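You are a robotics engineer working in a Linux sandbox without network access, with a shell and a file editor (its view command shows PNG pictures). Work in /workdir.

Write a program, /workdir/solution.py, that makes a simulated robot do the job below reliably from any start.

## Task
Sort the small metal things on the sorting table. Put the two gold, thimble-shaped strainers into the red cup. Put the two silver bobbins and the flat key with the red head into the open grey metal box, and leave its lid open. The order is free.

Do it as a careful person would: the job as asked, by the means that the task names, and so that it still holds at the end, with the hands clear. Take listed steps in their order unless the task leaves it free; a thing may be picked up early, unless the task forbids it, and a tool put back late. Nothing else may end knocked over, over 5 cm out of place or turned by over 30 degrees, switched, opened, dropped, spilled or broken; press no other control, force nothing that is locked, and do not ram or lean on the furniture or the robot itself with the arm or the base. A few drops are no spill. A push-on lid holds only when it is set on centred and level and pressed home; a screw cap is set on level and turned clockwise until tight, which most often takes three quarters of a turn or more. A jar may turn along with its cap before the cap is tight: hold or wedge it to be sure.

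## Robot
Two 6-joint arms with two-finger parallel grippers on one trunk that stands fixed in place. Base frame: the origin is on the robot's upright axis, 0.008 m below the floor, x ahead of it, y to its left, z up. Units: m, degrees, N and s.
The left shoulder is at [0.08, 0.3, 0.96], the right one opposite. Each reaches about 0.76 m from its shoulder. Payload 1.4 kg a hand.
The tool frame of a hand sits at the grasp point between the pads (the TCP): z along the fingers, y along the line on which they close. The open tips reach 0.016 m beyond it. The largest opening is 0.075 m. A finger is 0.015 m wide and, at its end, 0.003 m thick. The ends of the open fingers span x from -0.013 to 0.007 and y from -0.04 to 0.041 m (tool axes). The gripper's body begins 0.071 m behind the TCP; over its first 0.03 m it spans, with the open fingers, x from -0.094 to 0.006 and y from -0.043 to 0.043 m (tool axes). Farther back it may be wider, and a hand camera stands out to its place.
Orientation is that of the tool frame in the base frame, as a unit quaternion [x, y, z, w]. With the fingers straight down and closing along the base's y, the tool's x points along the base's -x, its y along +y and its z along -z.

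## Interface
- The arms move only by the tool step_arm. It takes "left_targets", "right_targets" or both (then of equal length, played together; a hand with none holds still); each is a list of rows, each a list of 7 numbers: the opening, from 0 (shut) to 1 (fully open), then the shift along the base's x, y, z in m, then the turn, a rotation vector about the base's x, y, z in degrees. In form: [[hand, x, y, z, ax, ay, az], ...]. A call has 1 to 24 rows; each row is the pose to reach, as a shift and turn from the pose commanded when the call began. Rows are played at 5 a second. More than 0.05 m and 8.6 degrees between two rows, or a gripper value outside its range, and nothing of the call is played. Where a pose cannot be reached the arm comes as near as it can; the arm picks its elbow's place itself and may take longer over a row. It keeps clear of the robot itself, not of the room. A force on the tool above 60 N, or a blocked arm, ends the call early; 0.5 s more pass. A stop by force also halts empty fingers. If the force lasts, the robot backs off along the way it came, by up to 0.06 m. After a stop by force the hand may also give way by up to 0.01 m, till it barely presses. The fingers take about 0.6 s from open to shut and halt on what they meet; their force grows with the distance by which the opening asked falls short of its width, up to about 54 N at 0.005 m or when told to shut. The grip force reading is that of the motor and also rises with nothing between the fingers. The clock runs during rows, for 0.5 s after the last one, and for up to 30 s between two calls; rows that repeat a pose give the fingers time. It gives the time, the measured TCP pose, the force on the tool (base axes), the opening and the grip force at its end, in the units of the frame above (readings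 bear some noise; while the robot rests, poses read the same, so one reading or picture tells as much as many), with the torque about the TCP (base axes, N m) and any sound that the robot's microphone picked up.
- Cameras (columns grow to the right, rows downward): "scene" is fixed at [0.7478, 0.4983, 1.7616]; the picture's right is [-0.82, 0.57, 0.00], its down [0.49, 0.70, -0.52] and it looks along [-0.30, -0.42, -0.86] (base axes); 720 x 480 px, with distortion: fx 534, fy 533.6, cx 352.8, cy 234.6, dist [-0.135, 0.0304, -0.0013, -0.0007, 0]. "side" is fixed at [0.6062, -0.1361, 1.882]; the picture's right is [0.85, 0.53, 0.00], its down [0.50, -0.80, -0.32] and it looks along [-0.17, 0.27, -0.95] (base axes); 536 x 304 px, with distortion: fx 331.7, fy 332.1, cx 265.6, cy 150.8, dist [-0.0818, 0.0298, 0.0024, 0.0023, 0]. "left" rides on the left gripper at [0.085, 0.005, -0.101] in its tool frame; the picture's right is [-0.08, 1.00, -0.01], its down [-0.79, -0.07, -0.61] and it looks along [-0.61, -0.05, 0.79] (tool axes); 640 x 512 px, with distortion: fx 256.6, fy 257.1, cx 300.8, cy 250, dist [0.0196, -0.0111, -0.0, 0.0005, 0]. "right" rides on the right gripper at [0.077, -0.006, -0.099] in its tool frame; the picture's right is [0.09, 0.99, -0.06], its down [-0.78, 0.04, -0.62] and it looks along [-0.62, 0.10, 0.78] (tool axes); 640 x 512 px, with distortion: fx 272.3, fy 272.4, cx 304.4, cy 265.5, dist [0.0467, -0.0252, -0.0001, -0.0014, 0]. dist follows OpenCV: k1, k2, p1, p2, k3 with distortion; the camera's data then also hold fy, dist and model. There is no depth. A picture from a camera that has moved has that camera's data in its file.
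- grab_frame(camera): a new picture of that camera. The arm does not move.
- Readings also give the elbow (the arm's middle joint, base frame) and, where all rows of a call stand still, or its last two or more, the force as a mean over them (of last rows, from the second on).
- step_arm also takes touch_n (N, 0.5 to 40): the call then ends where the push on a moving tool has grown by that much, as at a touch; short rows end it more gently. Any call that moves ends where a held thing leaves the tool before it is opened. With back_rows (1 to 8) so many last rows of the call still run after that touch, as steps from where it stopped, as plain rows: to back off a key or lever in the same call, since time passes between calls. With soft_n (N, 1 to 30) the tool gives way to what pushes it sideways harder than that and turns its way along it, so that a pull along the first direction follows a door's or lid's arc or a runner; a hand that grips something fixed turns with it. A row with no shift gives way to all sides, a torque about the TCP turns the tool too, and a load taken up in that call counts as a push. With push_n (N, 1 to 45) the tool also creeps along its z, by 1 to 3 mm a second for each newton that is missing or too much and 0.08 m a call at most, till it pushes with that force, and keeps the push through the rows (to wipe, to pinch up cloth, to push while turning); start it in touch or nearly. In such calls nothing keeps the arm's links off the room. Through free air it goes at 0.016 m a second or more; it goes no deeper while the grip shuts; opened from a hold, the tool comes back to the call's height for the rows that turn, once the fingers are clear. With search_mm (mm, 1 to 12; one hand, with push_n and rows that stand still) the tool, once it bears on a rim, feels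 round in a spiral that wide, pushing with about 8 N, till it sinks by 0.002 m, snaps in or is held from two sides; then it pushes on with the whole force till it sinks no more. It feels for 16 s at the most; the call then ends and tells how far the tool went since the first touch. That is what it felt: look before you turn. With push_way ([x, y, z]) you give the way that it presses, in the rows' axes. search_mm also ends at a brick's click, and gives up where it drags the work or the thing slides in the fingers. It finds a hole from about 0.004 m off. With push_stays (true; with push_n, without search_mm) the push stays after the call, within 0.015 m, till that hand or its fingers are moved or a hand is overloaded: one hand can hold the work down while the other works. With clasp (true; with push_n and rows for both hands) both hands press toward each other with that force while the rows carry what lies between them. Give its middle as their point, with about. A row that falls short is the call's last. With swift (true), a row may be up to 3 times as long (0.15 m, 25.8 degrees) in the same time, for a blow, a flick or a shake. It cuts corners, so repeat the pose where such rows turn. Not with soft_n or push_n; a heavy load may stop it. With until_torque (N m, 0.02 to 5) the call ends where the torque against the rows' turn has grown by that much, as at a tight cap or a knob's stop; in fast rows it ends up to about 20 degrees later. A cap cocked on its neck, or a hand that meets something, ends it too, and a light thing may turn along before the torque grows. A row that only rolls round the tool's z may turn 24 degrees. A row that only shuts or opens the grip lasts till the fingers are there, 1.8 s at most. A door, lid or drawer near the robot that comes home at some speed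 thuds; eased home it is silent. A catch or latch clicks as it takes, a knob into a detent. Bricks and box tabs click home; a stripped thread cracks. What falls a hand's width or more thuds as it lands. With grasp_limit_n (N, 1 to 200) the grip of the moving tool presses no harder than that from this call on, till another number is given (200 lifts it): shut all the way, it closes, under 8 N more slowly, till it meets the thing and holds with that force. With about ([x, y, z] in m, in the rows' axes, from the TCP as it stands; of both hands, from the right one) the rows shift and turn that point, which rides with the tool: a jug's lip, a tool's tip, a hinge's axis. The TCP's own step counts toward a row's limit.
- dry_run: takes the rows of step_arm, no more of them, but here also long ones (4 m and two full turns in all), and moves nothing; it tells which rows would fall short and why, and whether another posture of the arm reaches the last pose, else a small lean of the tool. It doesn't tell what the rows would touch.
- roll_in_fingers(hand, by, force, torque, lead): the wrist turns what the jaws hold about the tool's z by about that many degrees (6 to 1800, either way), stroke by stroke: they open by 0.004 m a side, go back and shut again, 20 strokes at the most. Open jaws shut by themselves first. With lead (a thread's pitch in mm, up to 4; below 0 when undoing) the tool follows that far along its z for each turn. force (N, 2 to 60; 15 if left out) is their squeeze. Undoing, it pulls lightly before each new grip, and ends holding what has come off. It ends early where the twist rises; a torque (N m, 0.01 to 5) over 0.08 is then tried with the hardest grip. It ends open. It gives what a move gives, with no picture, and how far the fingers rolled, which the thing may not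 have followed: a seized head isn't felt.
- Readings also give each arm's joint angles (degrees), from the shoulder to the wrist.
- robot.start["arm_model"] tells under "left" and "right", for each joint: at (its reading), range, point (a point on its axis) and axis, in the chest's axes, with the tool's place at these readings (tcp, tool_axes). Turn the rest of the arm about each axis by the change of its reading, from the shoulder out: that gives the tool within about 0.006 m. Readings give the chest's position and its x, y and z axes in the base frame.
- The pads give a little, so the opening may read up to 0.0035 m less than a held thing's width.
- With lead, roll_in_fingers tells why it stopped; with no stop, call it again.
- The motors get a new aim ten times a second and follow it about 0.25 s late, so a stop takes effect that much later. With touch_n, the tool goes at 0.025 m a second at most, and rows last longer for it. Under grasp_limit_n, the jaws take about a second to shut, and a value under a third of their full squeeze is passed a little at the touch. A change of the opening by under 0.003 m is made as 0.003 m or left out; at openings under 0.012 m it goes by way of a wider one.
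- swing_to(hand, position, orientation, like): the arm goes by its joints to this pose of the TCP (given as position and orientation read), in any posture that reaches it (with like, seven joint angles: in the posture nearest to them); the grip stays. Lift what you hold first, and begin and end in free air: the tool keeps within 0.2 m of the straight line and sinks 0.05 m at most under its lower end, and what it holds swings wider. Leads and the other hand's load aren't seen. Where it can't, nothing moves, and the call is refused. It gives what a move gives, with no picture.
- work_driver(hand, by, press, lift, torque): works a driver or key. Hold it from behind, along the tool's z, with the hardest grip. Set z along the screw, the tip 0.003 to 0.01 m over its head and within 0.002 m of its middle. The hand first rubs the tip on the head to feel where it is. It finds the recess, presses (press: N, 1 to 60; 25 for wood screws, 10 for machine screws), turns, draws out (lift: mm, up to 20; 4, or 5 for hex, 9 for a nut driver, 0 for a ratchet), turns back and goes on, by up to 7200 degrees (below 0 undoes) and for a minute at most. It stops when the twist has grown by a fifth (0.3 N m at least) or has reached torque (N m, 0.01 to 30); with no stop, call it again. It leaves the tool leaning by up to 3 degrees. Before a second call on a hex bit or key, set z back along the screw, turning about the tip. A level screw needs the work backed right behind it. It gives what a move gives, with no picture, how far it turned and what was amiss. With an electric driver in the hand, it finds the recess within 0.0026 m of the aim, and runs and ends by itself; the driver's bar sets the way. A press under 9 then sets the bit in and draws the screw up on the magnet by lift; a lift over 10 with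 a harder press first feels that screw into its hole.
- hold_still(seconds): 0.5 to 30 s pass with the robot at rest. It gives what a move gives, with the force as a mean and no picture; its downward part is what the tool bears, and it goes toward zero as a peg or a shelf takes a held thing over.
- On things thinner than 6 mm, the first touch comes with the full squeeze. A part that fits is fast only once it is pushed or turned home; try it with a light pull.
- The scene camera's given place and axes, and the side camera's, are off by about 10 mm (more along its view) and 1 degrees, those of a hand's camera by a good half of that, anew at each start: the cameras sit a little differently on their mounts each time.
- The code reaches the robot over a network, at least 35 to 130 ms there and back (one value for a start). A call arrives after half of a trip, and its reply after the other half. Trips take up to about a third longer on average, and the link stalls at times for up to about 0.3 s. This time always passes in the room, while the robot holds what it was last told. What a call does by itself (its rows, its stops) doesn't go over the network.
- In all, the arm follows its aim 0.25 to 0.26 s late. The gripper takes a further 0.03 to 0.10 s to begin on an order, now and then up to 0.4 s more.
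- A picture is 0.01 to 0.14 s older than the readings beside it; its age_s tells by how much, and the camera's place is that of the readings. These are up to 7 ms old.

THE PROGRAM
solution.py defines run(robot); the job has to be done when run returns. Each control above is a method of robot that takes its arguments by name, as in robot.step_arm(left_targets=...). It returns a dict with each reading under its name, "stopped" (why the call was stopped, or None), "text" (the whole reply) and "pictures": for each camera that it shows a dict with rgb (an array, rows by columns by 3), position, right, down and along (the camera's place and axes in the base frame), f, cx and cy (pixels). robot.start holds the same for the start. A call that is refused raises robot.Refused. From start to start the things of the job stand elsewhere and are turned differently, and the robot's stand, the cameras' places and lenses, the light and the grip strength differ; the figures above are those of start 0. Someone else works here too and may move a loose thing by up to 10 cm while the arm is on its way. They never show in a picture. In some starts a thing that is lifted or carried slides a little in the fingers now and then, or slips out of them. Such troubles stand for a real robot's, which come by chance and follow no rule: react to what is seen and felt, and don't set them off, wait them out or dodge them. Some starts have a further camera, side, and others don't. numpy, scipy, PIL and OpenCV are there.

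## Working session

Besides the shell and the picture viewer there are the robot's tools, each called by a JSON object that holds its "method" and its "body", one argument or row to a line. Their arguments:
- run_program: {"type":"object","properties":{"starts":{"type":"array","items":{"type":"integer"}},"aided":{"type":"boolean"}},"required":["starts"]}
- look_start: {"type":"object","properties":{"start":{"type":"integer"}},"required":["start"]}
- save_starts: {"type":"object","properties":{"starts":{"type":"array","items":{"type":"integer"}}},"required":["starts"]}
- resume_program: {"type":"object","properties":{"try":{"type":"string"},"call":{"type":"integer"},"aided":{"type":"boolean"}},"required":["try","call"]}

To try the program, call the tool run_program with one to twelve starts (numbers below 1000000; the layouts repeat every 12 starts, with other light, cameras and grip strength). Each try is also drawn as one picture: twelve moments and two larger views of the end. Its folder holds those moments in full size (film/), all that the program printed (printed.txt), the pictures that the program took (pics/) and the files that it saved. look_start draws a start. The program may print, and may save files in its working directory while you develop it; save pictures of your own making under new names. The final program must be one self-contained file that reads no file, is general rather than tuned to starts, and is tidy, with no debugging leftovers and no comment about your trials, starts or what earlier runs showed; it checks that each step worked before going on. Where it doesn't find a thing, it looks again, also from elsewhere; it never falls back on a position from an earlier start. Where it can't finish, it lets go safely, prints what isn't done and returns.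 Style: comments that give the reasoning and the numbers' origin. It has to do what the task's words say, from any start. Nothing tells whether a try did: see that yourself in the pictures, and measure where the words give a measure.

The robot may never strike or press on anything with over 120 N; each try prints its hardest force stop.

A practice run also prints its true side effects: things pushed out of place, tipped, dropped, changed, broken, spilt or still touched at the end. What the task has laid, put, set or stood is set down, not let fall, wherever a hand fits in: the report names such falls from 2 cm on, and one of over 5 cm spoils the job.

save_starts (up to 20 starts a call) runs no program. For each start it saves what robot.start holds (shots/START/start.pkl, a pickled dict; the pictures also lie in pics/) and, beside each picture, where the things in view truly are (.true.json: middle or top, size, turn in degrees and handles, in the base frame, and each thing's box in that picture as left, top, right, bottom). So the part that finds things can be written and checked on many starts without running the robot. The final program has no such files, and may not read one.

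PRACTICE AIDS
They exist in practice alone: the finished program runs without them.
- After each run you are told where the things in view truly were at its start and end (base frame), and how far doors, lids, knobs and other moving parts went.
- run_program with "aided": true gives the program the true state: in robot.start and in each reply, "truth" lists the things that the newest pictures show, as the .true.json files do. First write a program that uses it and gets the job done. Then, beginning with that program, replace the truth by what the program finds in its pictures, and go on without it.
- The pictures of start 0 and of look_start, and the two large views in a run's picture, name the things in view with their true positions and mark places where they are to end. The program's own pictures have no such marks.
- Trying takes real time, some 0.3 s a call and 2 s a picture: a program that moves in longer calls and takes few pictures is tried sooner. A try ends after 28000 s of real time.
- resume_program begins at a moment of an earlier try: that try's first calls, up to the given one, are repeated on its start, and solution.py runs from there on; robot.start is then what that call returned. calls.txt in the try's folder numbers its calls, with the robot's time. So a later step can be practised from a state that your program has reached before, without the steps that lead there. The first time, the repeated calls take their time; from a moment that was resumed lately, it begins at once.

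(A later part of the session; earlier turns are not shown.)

View /workdir/w/sc0.png

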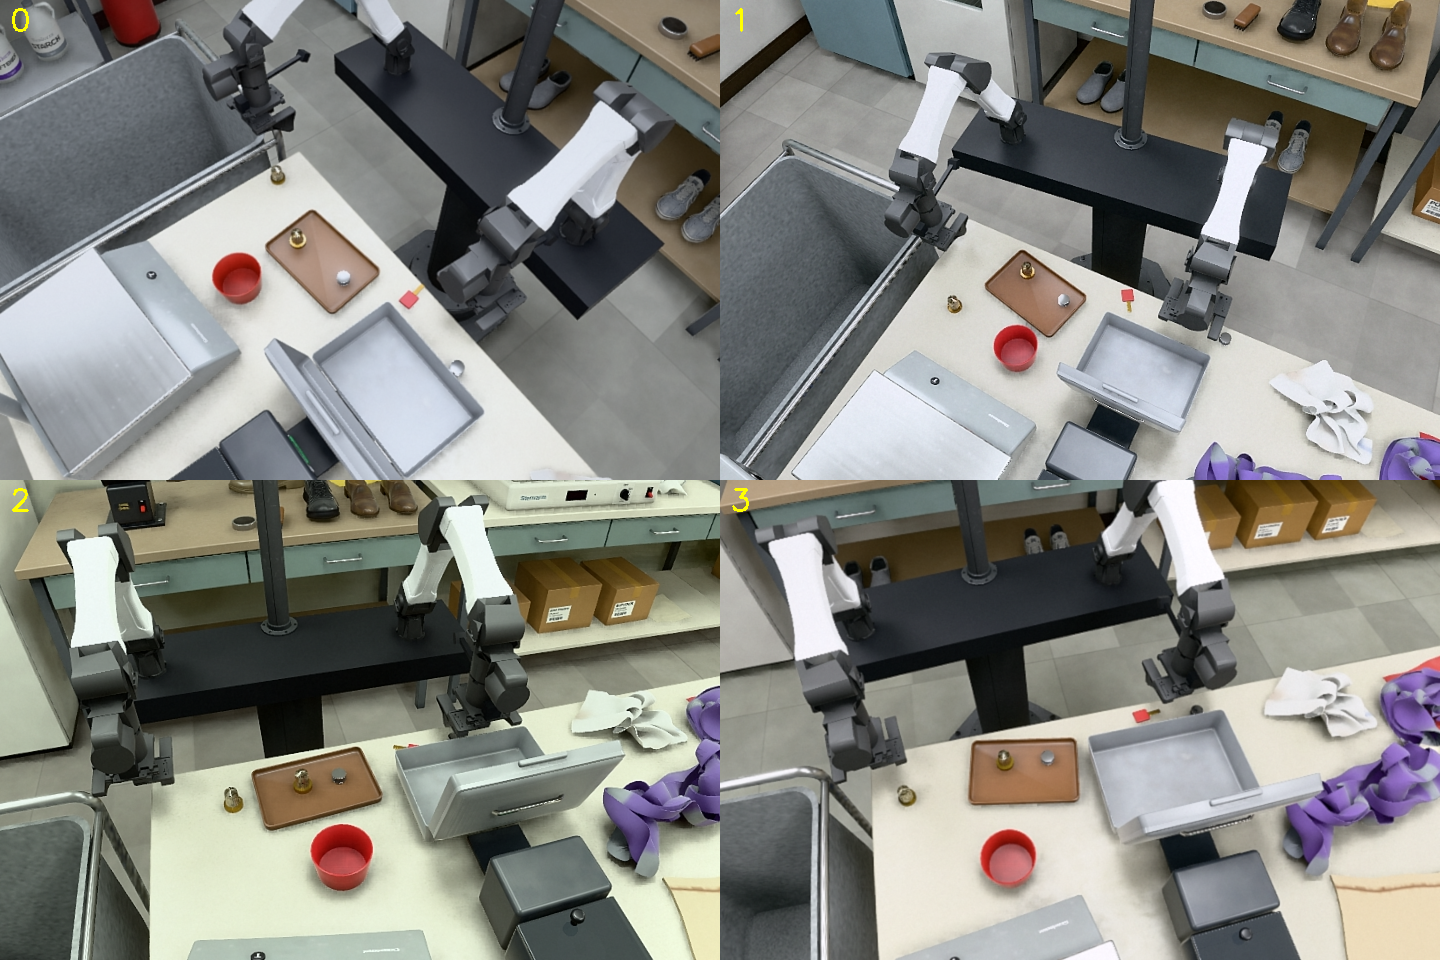

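View /workdir/w/sc1.png

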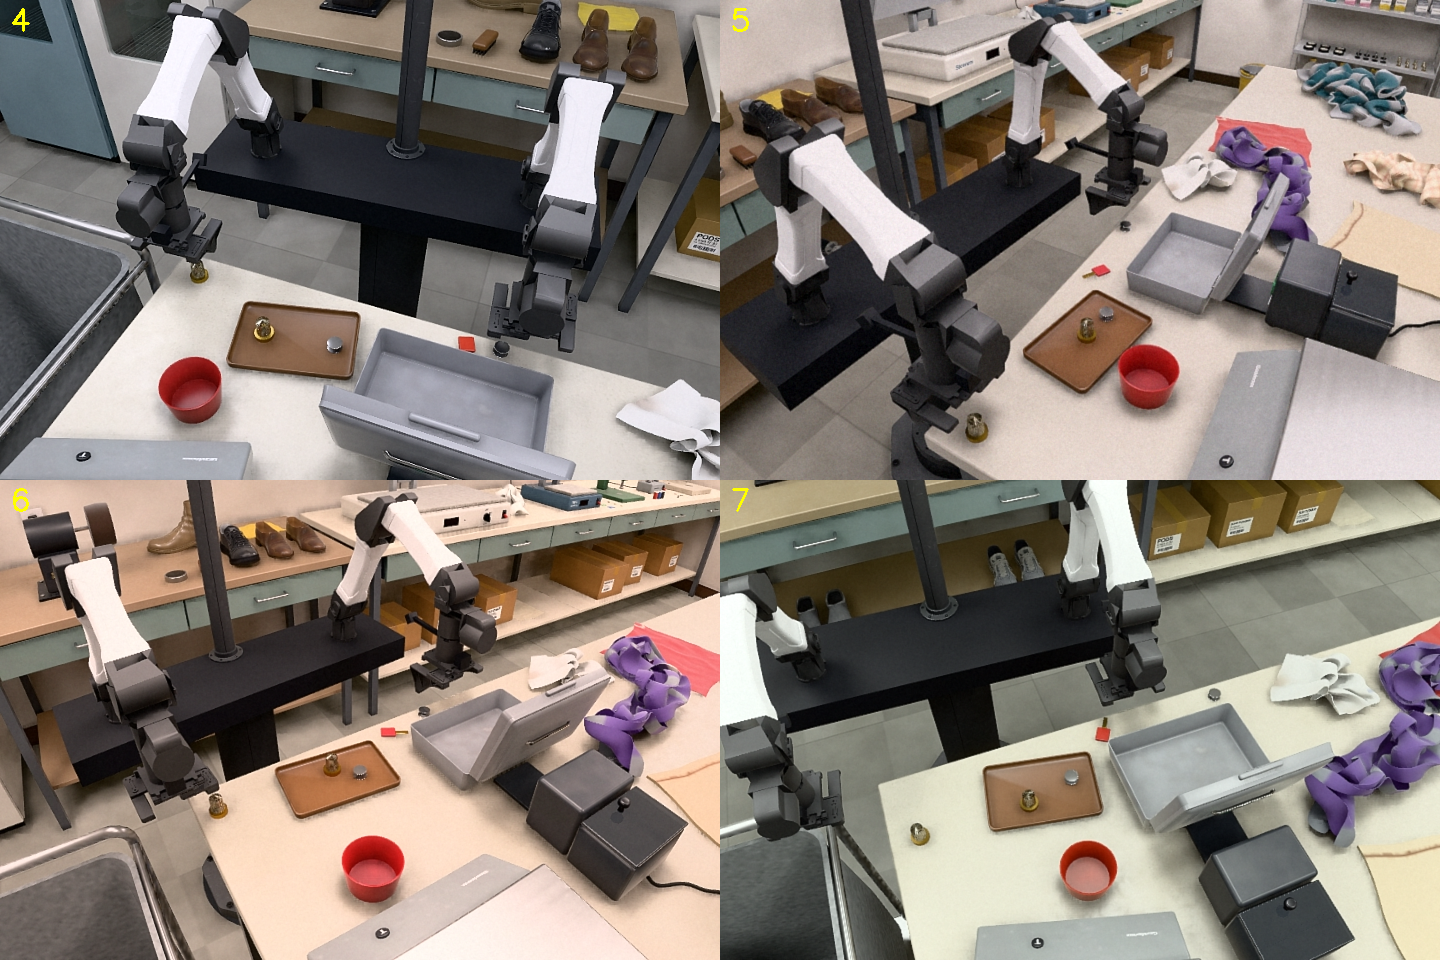

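View /workdir/w/sc2.png

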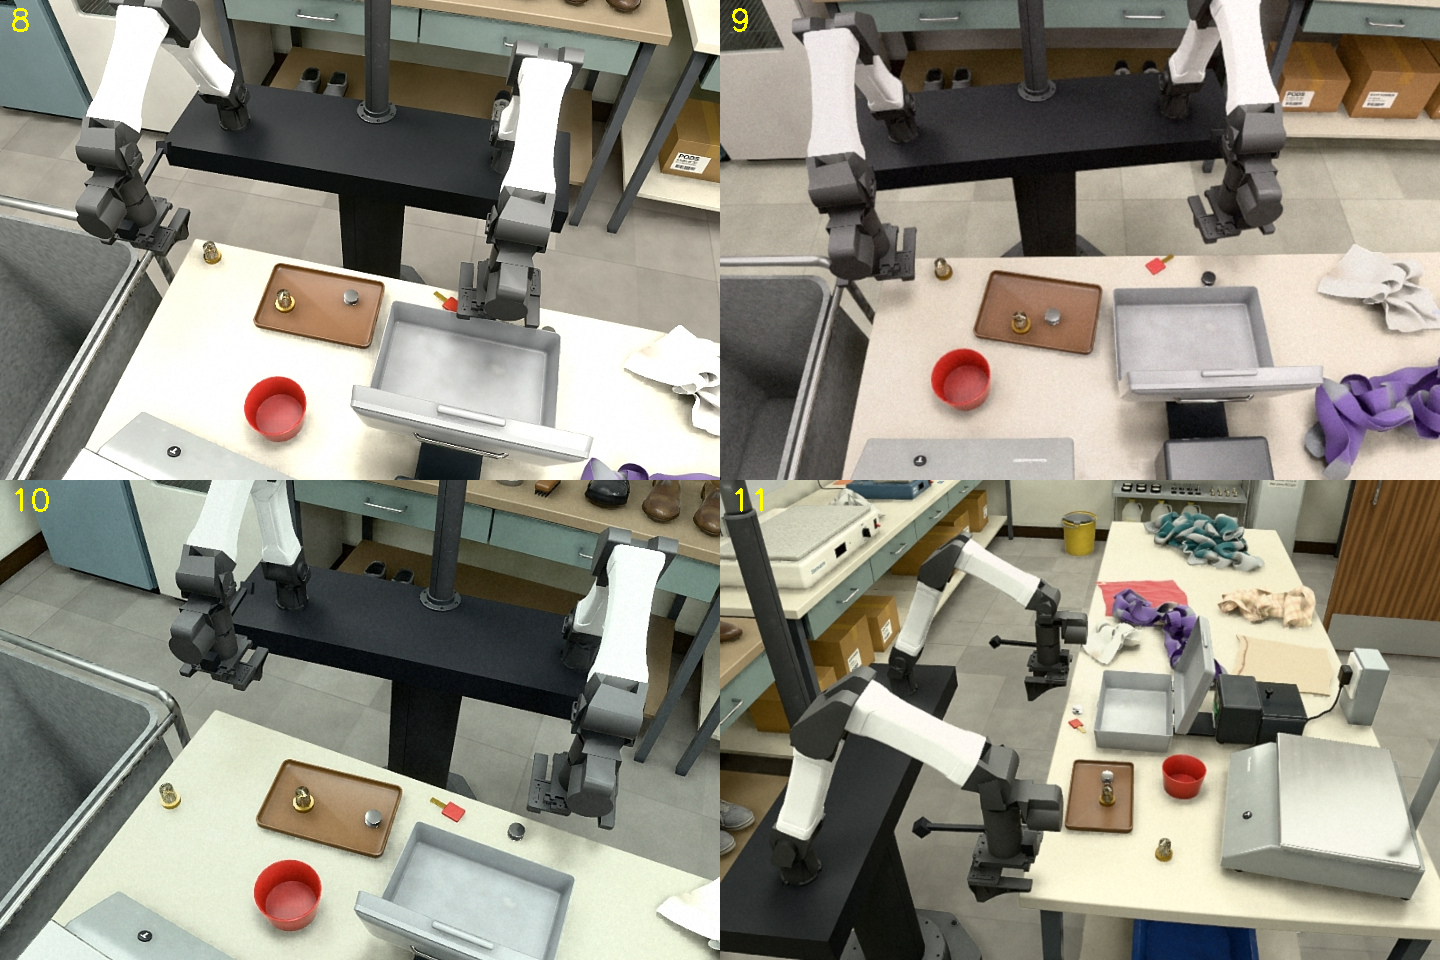

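```bash
cd /workdir; python3 -c "
import json,glob,pickle
for s in range(20):
    seen={}
    for f in glob.glob(f'shots/{s}/pics/*.true.json'):
        cam=f.split('_')[-1].split('.')[0]
        for t in json.load(open(f))['things']:
            seen.setdefault((t['name'],tuple(t['centre'])),[t,[]])[1].append(cam)
    d=pickle.load(open(f'shots/{s}/start.pkl','rb'))
    print('==',s, d['pictures']['scene']['position'], d['pictures']['scene']['f'], d['pictures'].get('side',{}).get('position'))
    for k in sorted(seen):
        t,c=seen[k]
        print('  ',t['name'],t['centre'],t.get('size'),t.get('yaw'),t.get('tilt'),t.get('foot_top_z'),t.get('now',''),[x for x in c if x[0]=='s'])
"
```

```text
== 0 [0.7478 0.4983 1.7616] 534.0 [ 0.6062 -0.1361  1.882 ]
   amenity tray [0.522, 0.06, 0.875] [0.2, 0.13, 0.014] -81.0 0 [0.868, 0.882]  ['side', 'scene']
   bobbin [0.449, 0.374, 0.874] [0.025, 0.025, 0.013] 17.0 0 [0.868, 0.881]  ['side', 'scene']
   bobbin [0.511, 0.119, 0.878] [0.025, 0.025, 0.013] -85.0 0 [0.872, 0.885]  ['side', 'scene']
   cash box [0.561, 0.344, 0.894] [0.249, 0.167, 0.053] -88.0 0 [0.868, 0.921]  ['side', 'scene']
   cash box lid [0.69, 0.349, 1.001] None None None None 105.0 ['side', 'scene']
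   coin cup [0.675, 0.017, 0.893] [0.09, 0.088, 0.05] 60.0 0 [0.868, 0.918]  ['side', 'scene']
   coin drawer key [0.423, 0.219, 0.871] [0.056, 0.026, 0.006] -168.0 0 [0.868, 0.874]  ['side', 'scene']
   inlet strainer [0.489, -0.16, 0.888] [0.032, 0.032, 0.04] -150.0 0 [0.868, 0.908]  ['side', 'scene']
   inlet strainer [0.537, -0.001, 0.892] [0.032, 0.032, 0.04] -53.0 0 [0.872, 0.912]  ['side', 'scene']
   table napkin [0.465, 0.712, 0.886] None None None None  ['side', 'scene']
   ticket printer print key [0.746, 0.341, 0.916] None None None None -0.0 ['side', 'scene']
== 1 [1.0546 0.296  2.0072] 589.8 [0.3849 0.2845 2.1999]
   amenity tray [0.481, -0.046, 0.863] [0.2, 0.13, 0.014] -108.0 0 [0.856, 0.87]  ['side', 'scene']
   bobbin [0.44, 0.375, 0.862] [0.025, 0.025, 0.013] -34.0 0 [0.856, 0.869]  ['side', 'scene']
   bobbin [0.479, 0.022, 0.866] [0.025, 0.025, 0.013] 168.0 0 [0.86, 0.873]  ['side', 'scene']
   cash box [0.576, 0.232, 0.88] [0.233, 0.157, 0.049] -95.0 0 [0.856, 0.905]  ['side', 'scene']
   cash box lid [0.697, 0.221, 0.981] None None None None 105.0 ['side', 'scene']
   coin cup [0.628, -0.021, 0.881] [0.09, 0.088, 0.05] 83.0 0 [0.856, 0.906]  ['side', 'scene']
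   coin drawer key [0.424, 0.153, 0.859] [0.056, 0.026, 0.006] 26.0 0 [0.856, 0.862]  ['side', 'scene']
   inlet strainer [0.441, -0.082, 0.88] [0.032, 0.032, 0.04] -14.0 0 [0.86, 0.9]  ['side', 'scene']
   inlet strainer [0.576, -0.198, 0.876] [0.032, 0.032, 0.04] 70.0 0 [0.856, 0.896]  ['side', 'scene']
   laundry scale tare button [0.761, -0.131, 0.92] None None None None -0.0 ['side', 'scene']
   table napkin [0.521, 0.615, 0.874] None None None None  ['side', 'scene']
   ticket printer [0.798, 0.207, 0.911] [0.14, 0.29, 0.11] -95.0 0 [0.856, 0.966]  ['side', 'scene']
   ticket printer print key [0.751, 0.211, 0.904] None None None None -0.0 ['side', 'scene']
   wool scarf [0.693, 0.633, 0.893] None None None None  ['side', 'scene']
== 2 [ 1.0905 -0.0834  1.5684] 548.7 [ 0.421  -0.1228  1.8625]
   amenity tray [0.493, -0.01, 0.873] [0.2, 0.13, 0.014] -85.0 0 [0.866, 0.88]  ['side', 'scene']
   bobbin [0.441, 0.261, 0.872] [0.025, 0.025, 0.013] 70.0 0 [0.866, 0.879]  ['side', 'scene']
   bobbin [0.482, 0.033, 0.876] [0.025, 0.025, 0.013] 29.0 0 [0.87, 0.883]  ['side', 'scene']
   cash box [0.568, 0.253, 0.892] [0.25, 0.168, 0.053] -90.0 0 [0.866, 0.919]  ['side', 'scene']
   cash box lid [0.698, 0.254, 1.0] None None None None 105.0 ['side', 'scene']
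   coin cup [0.656, -0.001, 0.891] [0.09, 0.088, 0.05] -126.0 0 [0.866, 0.916]  ['side', 'scene']
   coin drawer key [0.442, 0.171, 0.869] [0.056, 0.026, 0.006] -118.0 0 [0.866, 0.872]  ['side', 'scene']
   inlet strainer [0.486, -0.031, 0.89] [0.032, 0.032, 0.04] 70.0 0 [0.87, 0.91]  ['side', 'scene']
   inlet strainer [0.496, -0.15, 0.886] [0.032, 0.032, 0.04] -145.0 0 [0.866, 0.906]  ['side', 'scene']
   laundry scale tare button [0.795, -0.137, 0.93] None None None None -0.0 ['side', 'scene']
   table napkin [0.485, 0.624, 0.884] None None None None  ['side', 'scene']
   ticket printer [0.8, 0.244, 0.921] [0.14, 0.29, 0.11] -90.0 0 [0.866, 0.976]  ['side', 'scene']
   ticket printer print key [0.753, 0.244, 0.914] None None None None -0.0 ['side', 'scene']
   wool scarf [0.655, 0.658, 0.903] None None None None  ['side', 'scene']
== 3 [ 0.9447 -0.1055  1.7086] 505.5 [0.6105 0.479  2.1229]
   amenity tray [0.52, -0.033, 0.871] [0.2, 0.13, 0.014] -105.0 0 [0.864, 0.878]  ['side', 'scene']
   bobbin [0.494, 0.33, 0.87] [0.025, 0.025, 0.013] -139.0 0 [0.864, 0.877]  ['side', 'scene']
   bobbin [0.508, 0.016, 0.874] [0.025, 0.025, 0.013] 59.0 0 [0.868, 0.881]  ['side', 'scene']
   cash box [0.61, 0.217, 0.892] [0.269, 0.181, 0.057] -94.0 0 [0.864, 0.921]  ['side', 'scene']
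   cash box lid [0.749, 0.207, 1.008] None None None None 105.0 ['side', 'scene']
   coin cup [0.681, -0.1, 0.889] [0.09, 0.088, 0.05] 79.0 0 [0.864, 0.914]  ['side', 'scene']
   coin drawer key [0.469, 0.234, 0.867] [0.056, 0.026, 0.006] 91.0 0 [0.864, 0.87]  ['side', 'scene']
   inlet strainer [0.494, -0.063, 0.888] [0.032, 0.032, 0.04] -114.0 0 [0.868, 0.908]  ['side', 'scene']
   inlet strainer [0.509, -0.249, 0.884] [0.032, 0.032, 0.04] -50.0 0 [0.864, 0.904]  ['side', 'scene']
   laundry scale tare button [0.814, -0.213, 0.928] None None None None -0.0 ['side', 'scene']
   table napkin [0.556, 0.593, 0.882] None None None None  ['side', 'scene']
   ticket printer print key [0.794, 0.194, 0.912] None None None None -0.0 ['side', 'scene']
== 4 [1.0565 0.171  1.6102] 578.2 [ 0.5001 -0.1192  1.8557]
   amenity tray [0.536, -0.053, 0.86] [0.2, 0.13, 0.014] -80.0 0 [0.853, 0.867]  ['side', 'scene']
   bobbin [0.458, 0.27, 0.859] [0.025, 0.025, 0.013] -84.0 0 [0.853, 0.866]  ['side', 'scene']
   bobbin [0.53, 0.012, 0.863] [0.025, 0.025, 0.013] -57.0 0 [0.857, 0.87]  ['side', 'scene']
   cash box [0.605, 0.207, 0.881] [0.267, 0.18, 0.057] -93.0 0 [0.853, 0.91]  ['side', 'scene']
   cash box lid [0.744, 0.198, 0.996] None None None None 105.0 ['side', 'scene']
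   coin cup [0.683, -0.158, 0.878] [0.09, 0.088, 0.05] -63.0 0 [0.853, 0.903]  ['side', 'scene']
   coin drawer key [0.474, 0.218, 0.856] [0.056, 0.026, 0.006] 14.0 0 [0.853, 0.859]  ['side', 'scene']
   inlet strainer [0.453, -0.268, 0.873] [0.032, 0.032, 0.04] -9.0 0 [0.853, 0.893]  ['side', 'scene']
   inlet strainer [0.541, -0.106, 0.877] [0.032, 0.032, 0.04] -156.0 0 [0.857, 0.897]  ['side', 'scene']
   laundry scale tare button [0.831, -0.231, 0.917] None None None None -0.0 ['side', 'scene']
   table napkin [0.546, 0.582, 0.871] None None None None  ['side', 'scene']
   wool scarf [0.718, 0.606, 0.89] None None None None  ['side', 'scene']
== 5 [ 0.8396 -0.5669  1.4926] 511.0 [0.601  0.1202 1.8462]
   amenity tray [0.516, -0.063, 0.875] [0.2, 0.13, 0.014] -94.0 0 [0.868, 0.882]  ['side', 'scene']
   bobbin [0.398, 0.259, 0.875] [0.025, 0.025, 0.013] -135.0 0 [0.868, 0.881]  ['side', 'scene']
   bobbin [0.511, -0.003, 0.879] [0.025, 0.025, 0.013] 177.0 0 [0.872, 0.885]  ['side', 'scene']
   cash box [0.566, 0.2, 0.893] [0.232, 0.156, 0.049] -86.0 0 [0.868, 0.917]  ['side', 'scene']
   cash box lid [0.686, 0.209, 0.992] None None None None 105.0 ['side', 'scene']
   coin cup [0.641, -0.098, 0.893] [0.09, 0.088, 0.05] -80.0 0 [0.868, 0.919]  ['side', 'scene']
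   coin drawer key [0.428, 0.09, 0.871] [0.056, 0.026, 0.006] -115.0 0 [0.868, 0.874]  ['side', 'scene']
   inlet strainer [0.485, -0.304, 0.888] [0.032, 0.032, 0.04] -18.0 0 [0.868, 0.908]  ['side', 'scene']
   inlet strainer [0.509, -0.062, 0.892] [0.032, 0.032, 0.04] -82.0 0 [0.872, 0.912]  ['side', 'scene']
   laundry scale tare button [0.796, -0.188, 0.932] None None None None -0.0 ['side', 'scene']
   table napkin [0.444, 0.564, 0.886] None None None None  ['side', 'scene']
   ticket printer print key [0.738, 0.205, 0.916] None None None None -0.0 ['side', 'scene']
   wool scarf [0.611, 0.611, 0.905] None None None None  ['side', 'scene']
== 6 [ 1.0523 -0.3996  1.4816] 492.8 [0.8302 0.0548 1.8066]
   amenity tray [0.508, -0.035, 0.866] [0.2, 0.13, 0.014] -102.0 0 [0.859, 0.873]  ['side', 'scene']
   bobbin [0.457, 0.228, 0.865] [0.025, 0.025, 0.013] 113.0 0 [0.859, 0.872]  ['side', 'scene']
   bobbin [0.526, 0.003, 0.869] [0.025, 0.025, 0.013] -127.0 0 [0.863, 0.876]  ['side', 'scene']
   cash box [0.605, 0.246, 0.885] [0.247, 0.166, 0.052] -95.0 0 [0.859, 0.911]  ['side', 'scene']
   cash box lid [0.733, 0.234, 0.992] None None None None 105.0 ['side', 'scene']
   coin cup [0.716, -0.117, 0.884] [0.09, 0.088, 0.05] 22.0 0 [0.859, 0.909]  ['side', 'scene']
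   coin drawer key [0.468, 0.135, 0.862] [0.056, 0.026, 0.006] 54.0 0 [0.859, 0.865]  ['side', 'scene']
   inlet strainer [0.453, -0.243, 0.879] [0.032, 0.032, 0.04] 42.0 0 [0.859, 0.899]  ['side', 'scene']
   inlet strainer [0.487, -0.031, 0.883] [0.032, 0.032, 0.04] -88.0 0 [0.863, 0.903]  ['side', 'scene']
   laundry scale tare button [0.818, -0.183, 0.923] None None None None -0.0 ['side', 'scene']
   table napkin [0.559, 0.624, 0.877] None None None None  ['side', 'scene']
   ticket printer print key [0.788, 0.219, 0.907] None None None None -0.0 ['side', 'scene']
== 7 [ 0.9882 -0.0222  1.7509] 559.3 [0.2541 0.0885 1.9171]
   amenity tray [0.501, 0.088, 0.876] [0.2, 0.13, 0.014] -98.0 0 [0.869, 0.883]  ['side', 'scene']
   bobbin [0.396, 0.483, 0.875] [0.025, 0.025, 0.013] 118.0 0 [0.869, 0.882]  ['side', 'scene']
   bobbin [0.493, 0.146, 0.879] [0.025, 0.025, 0.013] 14.0 0 [0.873, 0.886]  ['side', 'scene']
   cash box [0.543, 0.353, 0.896] [0.255, 0.171, 0.054] -88.0 0 [0.869, 0.923]  ['side', 'scene']
   cash box lid [0.675, 0.358, 1.005] None None None None 105.0 ['side', 'scene']
   coin cup [0.677, 0.113, 0.894] [0.09, 0.088, 0.05] 109.0 0 [0.869, 0.919]  ['side', 'scene']
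   coin drawer key [0.406, 0.241, 0.872] [0.056, 0.026, 0.006] 152.0 0 [0.869, 0.875]  ['side', 'scene']
   inlet strainer [0.519, 0.06, 0.893] [0.032, 0.032, 0.04] -145.0 0 [0.873, 0.913]  ['side', 'scene']
   inlet strainer [0.522, -0.134, 0.889] [0.032, 0.032, 0.04] -106.0 0 [0.869, 0.909]  ['side', 'scene']
   table napkin [0.446, 0.721, 0.887] None None None None  ['side', 'scene']
== 8 [0.9675 0.23   1.7029] 567.9 [0.6945 0.0087 2.2207]
   amenity tray [0.48, 0.023, 0.868] [0.2, 0.13, 0.014] -89.0 0 [0.861, 0.875]  ['side', 'scene']
   bobbin [0.45, 0.403, 0.867] [0.025, 0.025, 0.013] 101.0 0 [0.861, 0.874]  ['side', 'scene']
   bobbin [0.456, 0.071, 0.871] [0.025, 0.025, 0.013] 43.0 0 [0.865, 0.878]  ['side', 'scene']
   cash box [0.564, 0.278, 0.889] [0.27, 0.181, 0.057] -91.0 0 [0.861, 0.918]  ['side', 'scene']
   cash box lid [0.704, 0.277, 1.005] None None None None 105.0 ['side', 'scene']
   coin cup [0.683, 0.017, 0.886] [0.09, 0.088, 0.05] -22.0 0 [0.861, 0.911]  ['side', 'scene']
   coin drawer key [0.423, 0.231, 0.864] [0.056, 0.026, 0.006] -120.0 0 [0.861, 0.867]  ['side', 'scene']
   inlet strainer [0.425, -0.198, 0.881] [0.032, 0.032, 0.04] -143.0 0 [0.861, 0.901]  ['side', 'scene']
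   inlet strainer [0.493, -0.035, 0.885] [0.032, 0.032, 0.04] -141.0 0 [0.865, 0.905]  ['side', 'scene']
   laundry scale tare button [0.785, -0.092, 0.925] None None None None -0.0 ['side', 'scene']
   table napkin [0.489, 0.66, 0.879] None None None None  ['side', 'scene']
   ticket printer [0.799, 0.276, 0.916] [0.14, 0.29, 0.11] -91.0 0 [0.861, 0.971]  ['side', 'scene']
   ticket printer print key [0.751, 0.276, 0.909] None None None None -0.0 ['side', 'scene']
== 9 [ 0.9575 -0.0285  1.6708] 536.1 [0.5734 0.1846 2.1775]
   amenity tray [0.529, -0.042, 0.858] [0.2, 0.13, 0.014] -107.0 0 [0.851, 0.865]  ['side', 'scene']
   bobbin [0.503, 0.26, 0.858] [0.025, 0.025, 0.013] 20.0 0 [0.851, 0.864]  ['side', 'scene']
   bobbin [0.544, -0.02, 0.862] [0.025, 0.025, 0.013] -121.0 0 [0.855, 0.868]  ['side', 'scene']
   cash box [0.62, 0.193, 0.877] [0.243, 0.163, 0.052] -97.0 0 [0.851, 0.903]  ['side', 'scene']
   cash box lid [0.746, 0.179, 0.982] None None None None 105.0 ['side', 'scene']
   coin cup [0.647, -0.168, 0.876] [0.09, 0.088, 0.05] 158.0 0 [0.851, 0.901]  ['side', 'scene']
   coin drawer key [0.457, 0.184, 0.854] [0.056, 0.026, 0.006] 117.0 0 [0.851, 0.857]  ['side', 'scene']
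   inlet strainer [0.429, -0.205, 0.871] [0.032, 0.032, 0.04] -108.0 0 [0.851, 0.891]  ['side', 'scene']
   inlet strainer [0.552, -0.074, 0.875] [0.032, 0.032, 0.04] 48.0 0 [0.855, 0.895]  ['side', 'scene']
   laundry scale tare button [0.77, -0.223, 0.915] None None None None -0.0 ['side', 'scene']
   table napkin [0.575, 0.582, 0.869] None None None None  ['side', 'scene']
   ticket printer print key [0.796, 0.173, 0.899] None None None None -0.0 ['side', 'scene']
== 10 [1.0319 0.1662 1.6812] 607.7 [ 0.4525 -0.0683  1.8929]
   amenity tray [0.537, -0.041, 0.876] [0.2, 0.13, 0.014] -89.0 0 [0.869, 0.883]  ['side', 'scene']
   bobbin [0.497, 0.24, 0.875] [0.025, 0.025, 0.013] -158.0 0 [0.869, 0.882]  ['side', 'scene']
   bobbin [0.54, 0.03, 0.879] [0.025, 0.025, 0.013] -128.0 0 [0.873, 0.886]  ['side', 'scene']
   cash box [0.637, 0.203, 0.893] [0.234, 0.157, 0.05] -96.0 0 [0.869, 0.918]  ['side', 'scene']
   cash box lid [0.758, 0.19, 0.994] None None None None 105.0 ['side', 'scene']
   coin cup [0.705, -0.039, 0.894] [0.09, 0.088, 0.05] 161.0 0 [0.869, 0.919]  ['side', 'scene']
   coin drawer key [0.483, 0.13, 0.872] [0.056, 0.026, 0.006] -109.0 0 [0.869, 0.875]  ['side', 'scene']
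   inlet strainer [0.545, -0.082, 0.893] [0.032, 0.032, 0.04] 47.0 0 [0.873, 0.913]  ['side', 'scene']
   inlet strainer [0.602, -0.285, 0.889] [0.032, 0.032, 0.04] -122.0 0 [0.869, 0.909]  ['side', 'scene']
   table napkin [0.588, 0.587, 0.887] None None None None  ['side', 'scene']
   ticket printer print key [0.812, 0.179, 0.917] None None None None -0.0 ['side', 'scene']
== 11 [ 0.5901 -0.961   1.7001] 595.7 [ 0.5894 -0.0426  1.8756]
   amenity tray [0.584, -0.065, 0.869] [0.2, 0.13, 0.014] -91.0 0 [0.862, 0.876]  ['side', 'scene']
   bobbin [0.514, 0.231, 0.869] [0.025, 0.025, 0.013] 68.0 0 [0.862, 0.875]  ['side', 'scene']
   bobbin [0.594, -0.016, 0.873] [0.025, 0.025, 0.013] 157.0 0 [0.866, 0.879]  ['side', 'scene']
   cash box [0.652, 0.21, 0.89] [0.259, 0.174, 0.055] -93.0 0 [0.862, 0.917]  ['side', 'scene']
   cash box lid [0.786, 0.204, 1.001] None None None None 105.0 ['side', 'scene']
   coin cup [0.749, -0.024, 0.888] [0.09, 0.088, 0.05] 96.0 0 [0.862, 0.913]  ['side', 'scene']
   coin drawer key [0.521, 0.167, 0.865] [0.056, 0.026, 0.006] -56.0 0 [0.862, 0.868]  ['side', 'scene']
   inlet strainer [0.596, -0.082, 0.886] [0.032, 0.032, 0.04] 86.0 0 [0.866, 0.906]  ['side', 'scene']
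   inlet strainer [0.704, -0.213, 0.882] [0.032, 0.032, 0.04] 1.0 0 [0.862, 0.902]  ['side', 'scene']
   table napkin [0.589, 0.586, 0.881] None None None None  ['side', 'scene']
== 12 [ 0.941  -0.203   1.7223] 510.8 [ 0.5609 -0.0603  2.2627]
   amenity tray [0.522, 0.06, 0.875] [0.2, 0.13, 0.014] -81.0 0 [0.868, 0.882]  ['side', 'scene']
   bobbin [0.449, 0.374, 0.874] [0.025, 0.025, 0.013] 17.0 0 [0.868, 0.881]  ['side', 'scene']
   bobbin [0.511, 0.119, 0.878] [0.025, 0.025, 0.013] -85.0 0 [0.872, 0.885]  ['side', 'scene']
   cash box [0.561, 0.344, 0.894] [0.249, 0.167, 0.053] -88.0 0 [0.868, 0.921]  ['side', 'scene']
   cash box lid [0.69, 0.349, 1.001] None None None None 105.0 ['side', 'scene']
   coin cup [0.675, 0.017, 0.893] [0.09, 0.088, 0.05] 60.0 0 [0.868, 0.918]  ['side', 'scene']
   coin drawer key [0.423, 0.219, 0.871] [0.056, 0.026, 0.006] -168.0 0 [0.868, 0.874]  ['side', 'scene']
   inlet strainer [0.489, -0.16, 0.888] [0.032, 0.032, 0.04] -150.0 0 [0.868, 0.908]  ['side', 'scene']
   inlet strainer [0.537, -0.001, 0.892] [0.032, 0.032, 0.04] -53.0 0 [0.872, 0.912]  ['side', 'scene']
   table napkin [0.465, 0.712, 0.886] None None None None  ['side', 'scene']
   ticket printer print key [0.746, 0.341, 0.916] None None None None -0.0 ['side', 'scene']
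== 13 [1.0356 0.1164 1.5954] 582.1 [0.1294 0.3554 2.1452]
   amenity tray [0.481, -0.046, 0.863] [0.2, 0.13, 0.014] -108.0 0 [0.856, 0.87]  ['side', 'scene']
   bobbin [0.44, 0.375, 0.862] [0.025, 0.025, 0.013] -34.0 0 [0.856, 0.869]  ['side', 'scene']
   bobbin [0.479, 0.022, 0.866] [0.025, 0.025, 0.013] 168.0 0 [0.86, 0.873]  ['side', 'scene']
   cash box [0.576, 0.232, 0.88] [0.233, 0.157, 0.049] -95.0 0 [0.856, 0.905]  ['side', 'scene']
   cash box lid [0.697, 0.221, 0.981] None None None None 105.0 ['side', 'scene']
   coin cup [0.628, -0.021, 0.881] [0.09, 0.088, 0.05] 83.0 0 [0.856, 0.906]  ['side', 'scene']
   coin drawer key [0.424, 0.153, 0.859] [0.056, 0.026, 0.006] 26.0 0 [0.856, 0.862]  ['side', 'scene']
   inlet strainer [0.441, -0.082, 0.88] [0.032, 0.032, 0.04] -14.0 0 [0.86, 0.9]  ['side', 'scene']
   inlet strainer [0.576, -0.198, 0.876] [0.032, 0.032, 0.04] 70.0 0 [0.856, 0.896]  ['side', 'scene']
   laundry scale tare button [0.761, -0.131, 0.92] None None None None -0.0 ['side', 'scene']
   table napkin [0.521, 0.615, 0.874] None None None None  ['side', 'scene']
   ticket printer [0.798, 0.207, 0.911] [0.14, 0.29, 0.11] -95.0 0 [0.856, 0.966]  ['side', 'scene']
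   ticket printer print key [0.751, 0.211, 0.904] None None None None -0.0 ['side', 'scene']
   wool scarf [0.693, 0.633, 0.893] None None None None  ['side', 'scene']
== 14 [ 0.8772 -0.4416  1.5767] 546.7 [ 0.5394 -0.0534  1.8707]
   amenity tray [0.493, -0.01, 0.873] [0.2, 0.13, 0.014] -85.0 0 [0.866, 0.88]  ['side', 'scene']
   bobbin [0.441, 0.261, 0.872] [0.025, 0.025, 0.013] 70.0 0 [0.866, 0.879]  ['side', 'scene']
   bobbin [0.482, 0.033, 0.876] [0.025, 0.025, 0.013] 29.0 0 [0.87, 0.883]  ['side', 'scene']
   cash box [0.568, 0.253, 0.892] [0.25, 0.168, 0.053] -90.0 0 [0.866, 0.919]  ['side', 'scene']
   cash box lid [0.698, 0.254, 1.0] None None None None 105.0 ['side', 'scene']
   coin cup [0.656, -0.001, 0.891] [0.09, 0.088, 0.05] -126.0 0 [0.866, 0.916]  ['side', 'scene']
   coin drawer key [0.442, 0.171, 0.869] [0.056, 0.026, 0.006] -118.0 0 [0.866, 0.872]  ['side', 'scene']
   inlet strainer [0.486, -0.031, 0.89] [0.032, 0.032, 0.04] 70.0 0 [0.87, 0.91]  ['side', 'scene']
   inlet strainer [0.496, -0.15, 0.886] [0.032, 0.032, 0.04] -145.0 0 [0.866, 0.906]  ['side', 'scene']
   laundry scale tare button [0.795, -0.137, 0.93] None None None None -0.0 ['side', 'scene']
   table napkin [0.485, 0.624, 0.884] None None None None  ['side', 'scene']
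   ticket printer [0.8, 0.244, 0.921] [0.14, 0.29, 0.11] -90.0 0 [0.866, 0.976]  ['side', 'scene']
   ticket printer print key [0.753, 0.244, 0.914] None None None None -0.0 ['side', 'scene']
   wool scarf [0.655, 0.658, 0.903] None None None None  ['side', 'scene']
== 15 [0.9771 0.0831 1.6952] 570.5 [0.5796 0.3882 2.1601]
   amenity tray [0.52, -0.033, 0.871] [0.2, 0.13, 0.014] -105.0 0 [0.864, 0.878]  ['side', 'scene']
   bobbin [0.494, 0.33, 0.87] [0.025, 0.025, 0.013] -139.0 0 [0.864, 0.877]  ['side', 'scene']
   bobbin [0.508, 0.016, 0.874] [0.025, 0.025, 0.013] 59.0 0 [0.868, 0.881]  ['side', 'scene']
   cash box [0.61, 0.217, 0.892] [0.269, 0.181, 0.057] -94.0 0 [0.864, 0.921]  ['side', 'scene']
   cash box lid [0.749, 0.207, 1.008] None None None None 105.0 ['side', 'scene']
   coin cup [0.681, -0.1, 0.889] [0.09, 0.088, 0.05] 79.0 0 [0.864, 0.914]  ['side', 'scene']
   coin drawer key [0.469, 0.234, 0.867] [0.056, 0.026, 0.006] 91.0 0 [0.864, 0.87]  ['side', 'scene']
   inlet strainer [0.494, -0.063, 0.888] [0.032, 0.032, 0.04] -114.0 0 [0.868, 0.908]  ['side', 'scene']
   inlet strainer [0.509, -0.249, 0.884] [0.032, 0.032, 0.04] -50.0 0 [0.864, 0.904]  ['side', 'scene']
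   laundry scale tare button [0.814, -0.213, 0.928] None None None None -0.0 ['side', 'scene']
   table napkin [0.556, 0.593, 0.882] None None None None  ['side', 'scene']
   ticket printer print key [0.794, 0.194, 0.912] None None None None -0.0 ['side', 'scene']
== 16 [ 1.0092 -0.2652  1.6043] 479.2 [ 0.4812 -0.1081  1.8579]
   amenity tray [0.536, -0.053, 0.86] [0.2, 0.13, 0.014] -80.0 0 [0.853, 0.867]  ['side', 'scene']
   bobbin [0.458, 0.27, 0.859] [0.025, 0.025, 0.013] -84.0 0 [0.853, 0.866]  ['side', 'scene']
   bobbin [0.53, 0.012, 0.863] [0.025, 0.025, 0.013] -57.0 0 [0.857, 0.87]  ['side', 'scene']
   cash box [0.605, 0.207, 0.881] [0.267, 0.18, 0.057] -93.0 0 [0.853, 0.91]  ['side', 'scene']
   cash box lid [0.744, 0.198, 0.996] None None None None 105.0 ['side', 'scene']
   coin cup [0.683, -0.158, 0.878] [0.09, 0.088, 0.05] -63.0 0 [0.853, 0.903]  ['side', 'scene']
   coin drawer key [0.474, 0.218, 0.856] [0.056, 0.026, 0.006] 14.0 0 [0.853, 0.859]  ['side', 'scene']
   inlet strainer [0.453, -0.268, 0.873] [0.032, 0.032, 0.04] -9.0 0 [0.853, 0.893]  ['side', 'scene']
   inlet strainer [0.541, -0.106, 0.877] [0.032, 0.032, 0.04] -156.0 0 [0.857, 0.897]  ['side', 'scene']
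   laundry scale tare button [0.831, -0.231, 0.917] None None None None -0.0 ['side', 'scene']
   table napkin [0.546, 0.582, 0.871] None None None None  ['side', 'scene']
   ticket printer print key [0.789, 0.186, 0.901] None None None None -0.0 ['side', 'scene']
   wool scarf [0.718, 0.606, 0.89] None None None None  ['side', 'scene']
== 17 [ 0.6058 -0.4464  1.725 ] 485.0 [0.529  0.1417 1.8548]
   amenity tray [0.516, -0.063, 0.875] [0.2, 0.13, 0.014] -94.0 0 [0.868, 0.882]  ['side', 'scene']
   bobbin [0.398, 0.259, 0.875] [0.025, 0.025, 0.013] -135.0 0 [0.868, 0.881]  ['side', 'scene']
   bobbin [0.511, -0.003, 0.879] [0.025, 0.025, 0.013] 177.0 0 [0.872, 0.885]  ['side', 'scene']
   cash box [0.566, 0.2, 0.893] [0.232, 0.156, 0.049] -86.0 0 [0.868, 0.917]  ['side', 'scene']
   cash box lid [0.686, 0.209, 0.992] None None None None 105.0 ['side', 'scene']
   coin cup [0.641, -0.098, 0.893] [0.09, 0.088, 0.05] -80.0 0 [0.868, 0.919]  ['side', 'scene']
   coin drawer key [0.428, 0.09, 0.871] [0.056, 0.026, 0.006] -115.0 0 [0.868, 0.874]  ['side', 'scene']
   inlet strainer [0.485, -0.304, 0.888] [0.032, 0.032, 0.04] -18.0 0 [0.868, 0.908]  ['side', 'scene']
   inlet strainer [0.509, -0.062, 0.892] [0.032, 0.032, 0.04] -82.0 0 [0.872, 0.912]  ['side', 'scene']
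   laundry scale tare button [0.796, -0.188, 0.932] None None None None -0.0 ['side', 'scene']
   table napkin [0.444, 0.564, 0.886] None None None None  ['side', 'scene']
   ticket printer print key [0.738, 0.205, 0.916] None None None None -0.0 ['side', 'scene']
   wool scarf [0.611, 0.611, 0.905] None None None None  ['side', 'scene']
== 18 [1.1653 0.1188 1.5252] 568.8 [0.6308 0.1632 1.8535]
   amenity tray [0.508, -0.035, 0.866] [0.2, 0.13, 0.014] -102.0 0 [0.859, 0.873]  ['side', 'scene']
   bobbin [0.457, 0.228, 0.865] [0.025, 0.025, 0.013] 113.0 0 [0.859, 0.872]  ['side', 'scene']
   bobbin [0.526, 0.003, 0.869] [0.025, 0.025, 0.013] -127.0 0 [0.863, 0.876]  ['side', 'scene']
   cash box [0.605, 0.246, 0.885] [0.247, 0.166, 0.052] -95.0 0 [0.859, 0.911]  ['side', 'scene']
   cash box lid [0.733, 0.234, 0.992] None None None None 105.0 ['side', 'scene']
   coin cup [0.716, -0.117, 0.884] [0.09, 0.088, 0.05] 22.0 0 [0.859, 0.909]  ['side', 'scene']
   coin drawer key [0.468, 0.135, 0.862] [0.056, 0.026, 0.006] 54.0 0 [0.859, 0.865]  ['side', 'scene']
   inlet strainer [0.453, -0.243, 0.879] [0.032, 0.032, 0.04] 42.0 0 [0.859, 0.899]  ['side', 'scene']
   inlet strainer [0.487, -0.031, 0.883] [0.032, 0.032, 0.04] -88.0 0 [0.863, 0.903]  ['side', 'scene']
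   laundry scale tare button [0.818, -0.183, 0.923] None None None None -0.0 ['side', 'scene']
   table napkin [0.559, 0.624, 0.877] None None None None  ['side', 'scene']
   ticket printer print key [0.788, 0.219, 0.907] None None None None -0.0 ['side', 'scene']
== 19 [ 0.8893 -0.4504  1.5903] 563.8 [0.3773 0.1116 1.9371]
   amenity tray [0.501, 0.088, 0.876] [0.2, 0.13, 0.014] -98.0 0 [0.869, 0.883]  ['side', 'scene']
   bobbin [0.396, 0.483, 0.875] [0.025, 0.025, 0.013] 118.0 0 [0.869, 0.882]  ['side', 'scene']
   bobbin [0.493, 0.146, 0.879] [0.025, 0.025, 0.013] 14.0 0 [0.873, 0.886]  ['side', 'scene']
   cash box [0.543, 0.353, 0.896] [0.255, 0.171, 0.054] -88.0 0 [0.869, 0.923]  ['side', 'scene']
   cash box lid [0.675, 0.358, 1.005] None None None None 105.0 ['side', 'scene']
   coin cup [0.677, 0.113, 0.894] [0.09, 0.088, 0.05] 109.0 0 [0.869, 0.919]  ['side', 'scene']
   coin drawer key [0.406, 0.241, 0.872] [0.056, 0.026, 0.006] 152.0 0 [0.869, 0.875]  ['side', 'scene']
   inlet strainer [0.519, 0.06, 0.893] [0.032, 0.032, 0.04] -145.0 0 [0.873, 0.913]  ['side', 'scene']
   inlet strainer [0.522, -0.134, 0.889] [0.032, 0.032, 0.04] -106.0 0 [0.869, 0.909]  ['side', 'scene']
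   table napkin [0.446, 0.721, 0.887] None None None None  ['side', 'scene']
```

```bash
cd /workdir; cat > solution.py <<'EOF'
import numpy as np, pickle, time
from scipy.spatial.transform import Rotation as Rot
DOWN=np.diag([-1.,1,-1])
def ori(head,tilt):
    return Rot.from_euler('z',head,degrees=True).as_matrix()@Rot.from_euler('y',-tilt,degrees=True).as_matrix()@DOWN
LOG=[]
def run(robot):
    st=robot.start
    cmd={h:[np.array(st[h+'_position']),Rot.from_quat(st[h+'_orientation']).as_matrix(),1.0] for h in('left','right')}
    LOG.append(('start',None,dict(st)))
    def go(h,p,R,g=None,pic=True):
        p0,R0,g0=cmd[h]; g=g0 if g is None else g
        d=np.array(p)-p0; rv=Rot.from_matrix(R@R0.T).as_rotvec(degrees=True)
        n=int(max(1,np.ceil(np.linalg.norm(d)/0.03),np.ceil(np.linalg.norm(rv)/7)))
        rows=[[g,*(d*k/n),*(rv*k/n)] for k in list(range(1,n+1))+[n,n]]
        t=time.time()
        r=robot.step_arm(**{h+'_targets':[[float(x) for x in q] for q in rows]})
        cmd[h]=[np.array(p),R,g]
        print(h,np.round(p,3),'err',np.round((np.array(r[h+'_position'])-p)*1000,1),np.round(Rot.from_matrix(Rot.from_quat(r[h+'_orientation']).as_matrix()@R.T).as_rotvec(degrees=True),1),r[h+'_ft_force'],r[h+'_finger_gap'],r['stopped'],r['time_s'],list(r['pictures']),round(time.time()-t,1))
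        if len(LOG)<2: print(r['text'], r.keys())
        if pic:
            f=robot.grab_frame(camera=h)
            if len(LOG)<2: print(f['text'], f.keys())
            LOG.append((h,(np.array(p),R,g),dict(r,pictures={}),dict(f)))
        return r
    for h,s in(('left',1),('right',-1)):
        p=cmd[h][0]
        go(h,p+[0,0,0.15],ori(0,0),pic=False)
    for h,s in(('left',1),('right',-1)):
        go(h,[0.42,s*0.3,1.05],ori(0,0))
        go(h,[0.42,s*0.3,1.05],ori(0,0),0.5)
        go(h,[0.42,s*0.3,1.05],ori(0,0),0.0)
        go(h,[0.45,s*0.25,1.1],ori(0,15),1.0)
        go(h,[0.45,s*0.15,1.1],ori(-s*15,15))
        go(h,[0.5,s*0.1,1.05],ori(-s*20,25))
        go(h,[0.5,s*0.1,1.12],ori(0,25))
        go(h,[0.42,s*0.12,1.0],ori(-s*30,5))
        go(h,[0.42,s*0.15,1.05],ori(-s*70,0))
        go(h,[0.42,s*0.15,1.05],ori(s*30,10))
        go(h,[0.45,s*0.2,0.97],ori(-s*20,20))
        go(h,[0.33,s*0.36,1.05],ori(0,0))
    f=robot.grab_frame(camera='scene'); LOG.append(('scene',None,None,dict(f)))
    pickle.dump(LOG,open('log.pkl','wb'))
EOF
```

```text
(no output)
```

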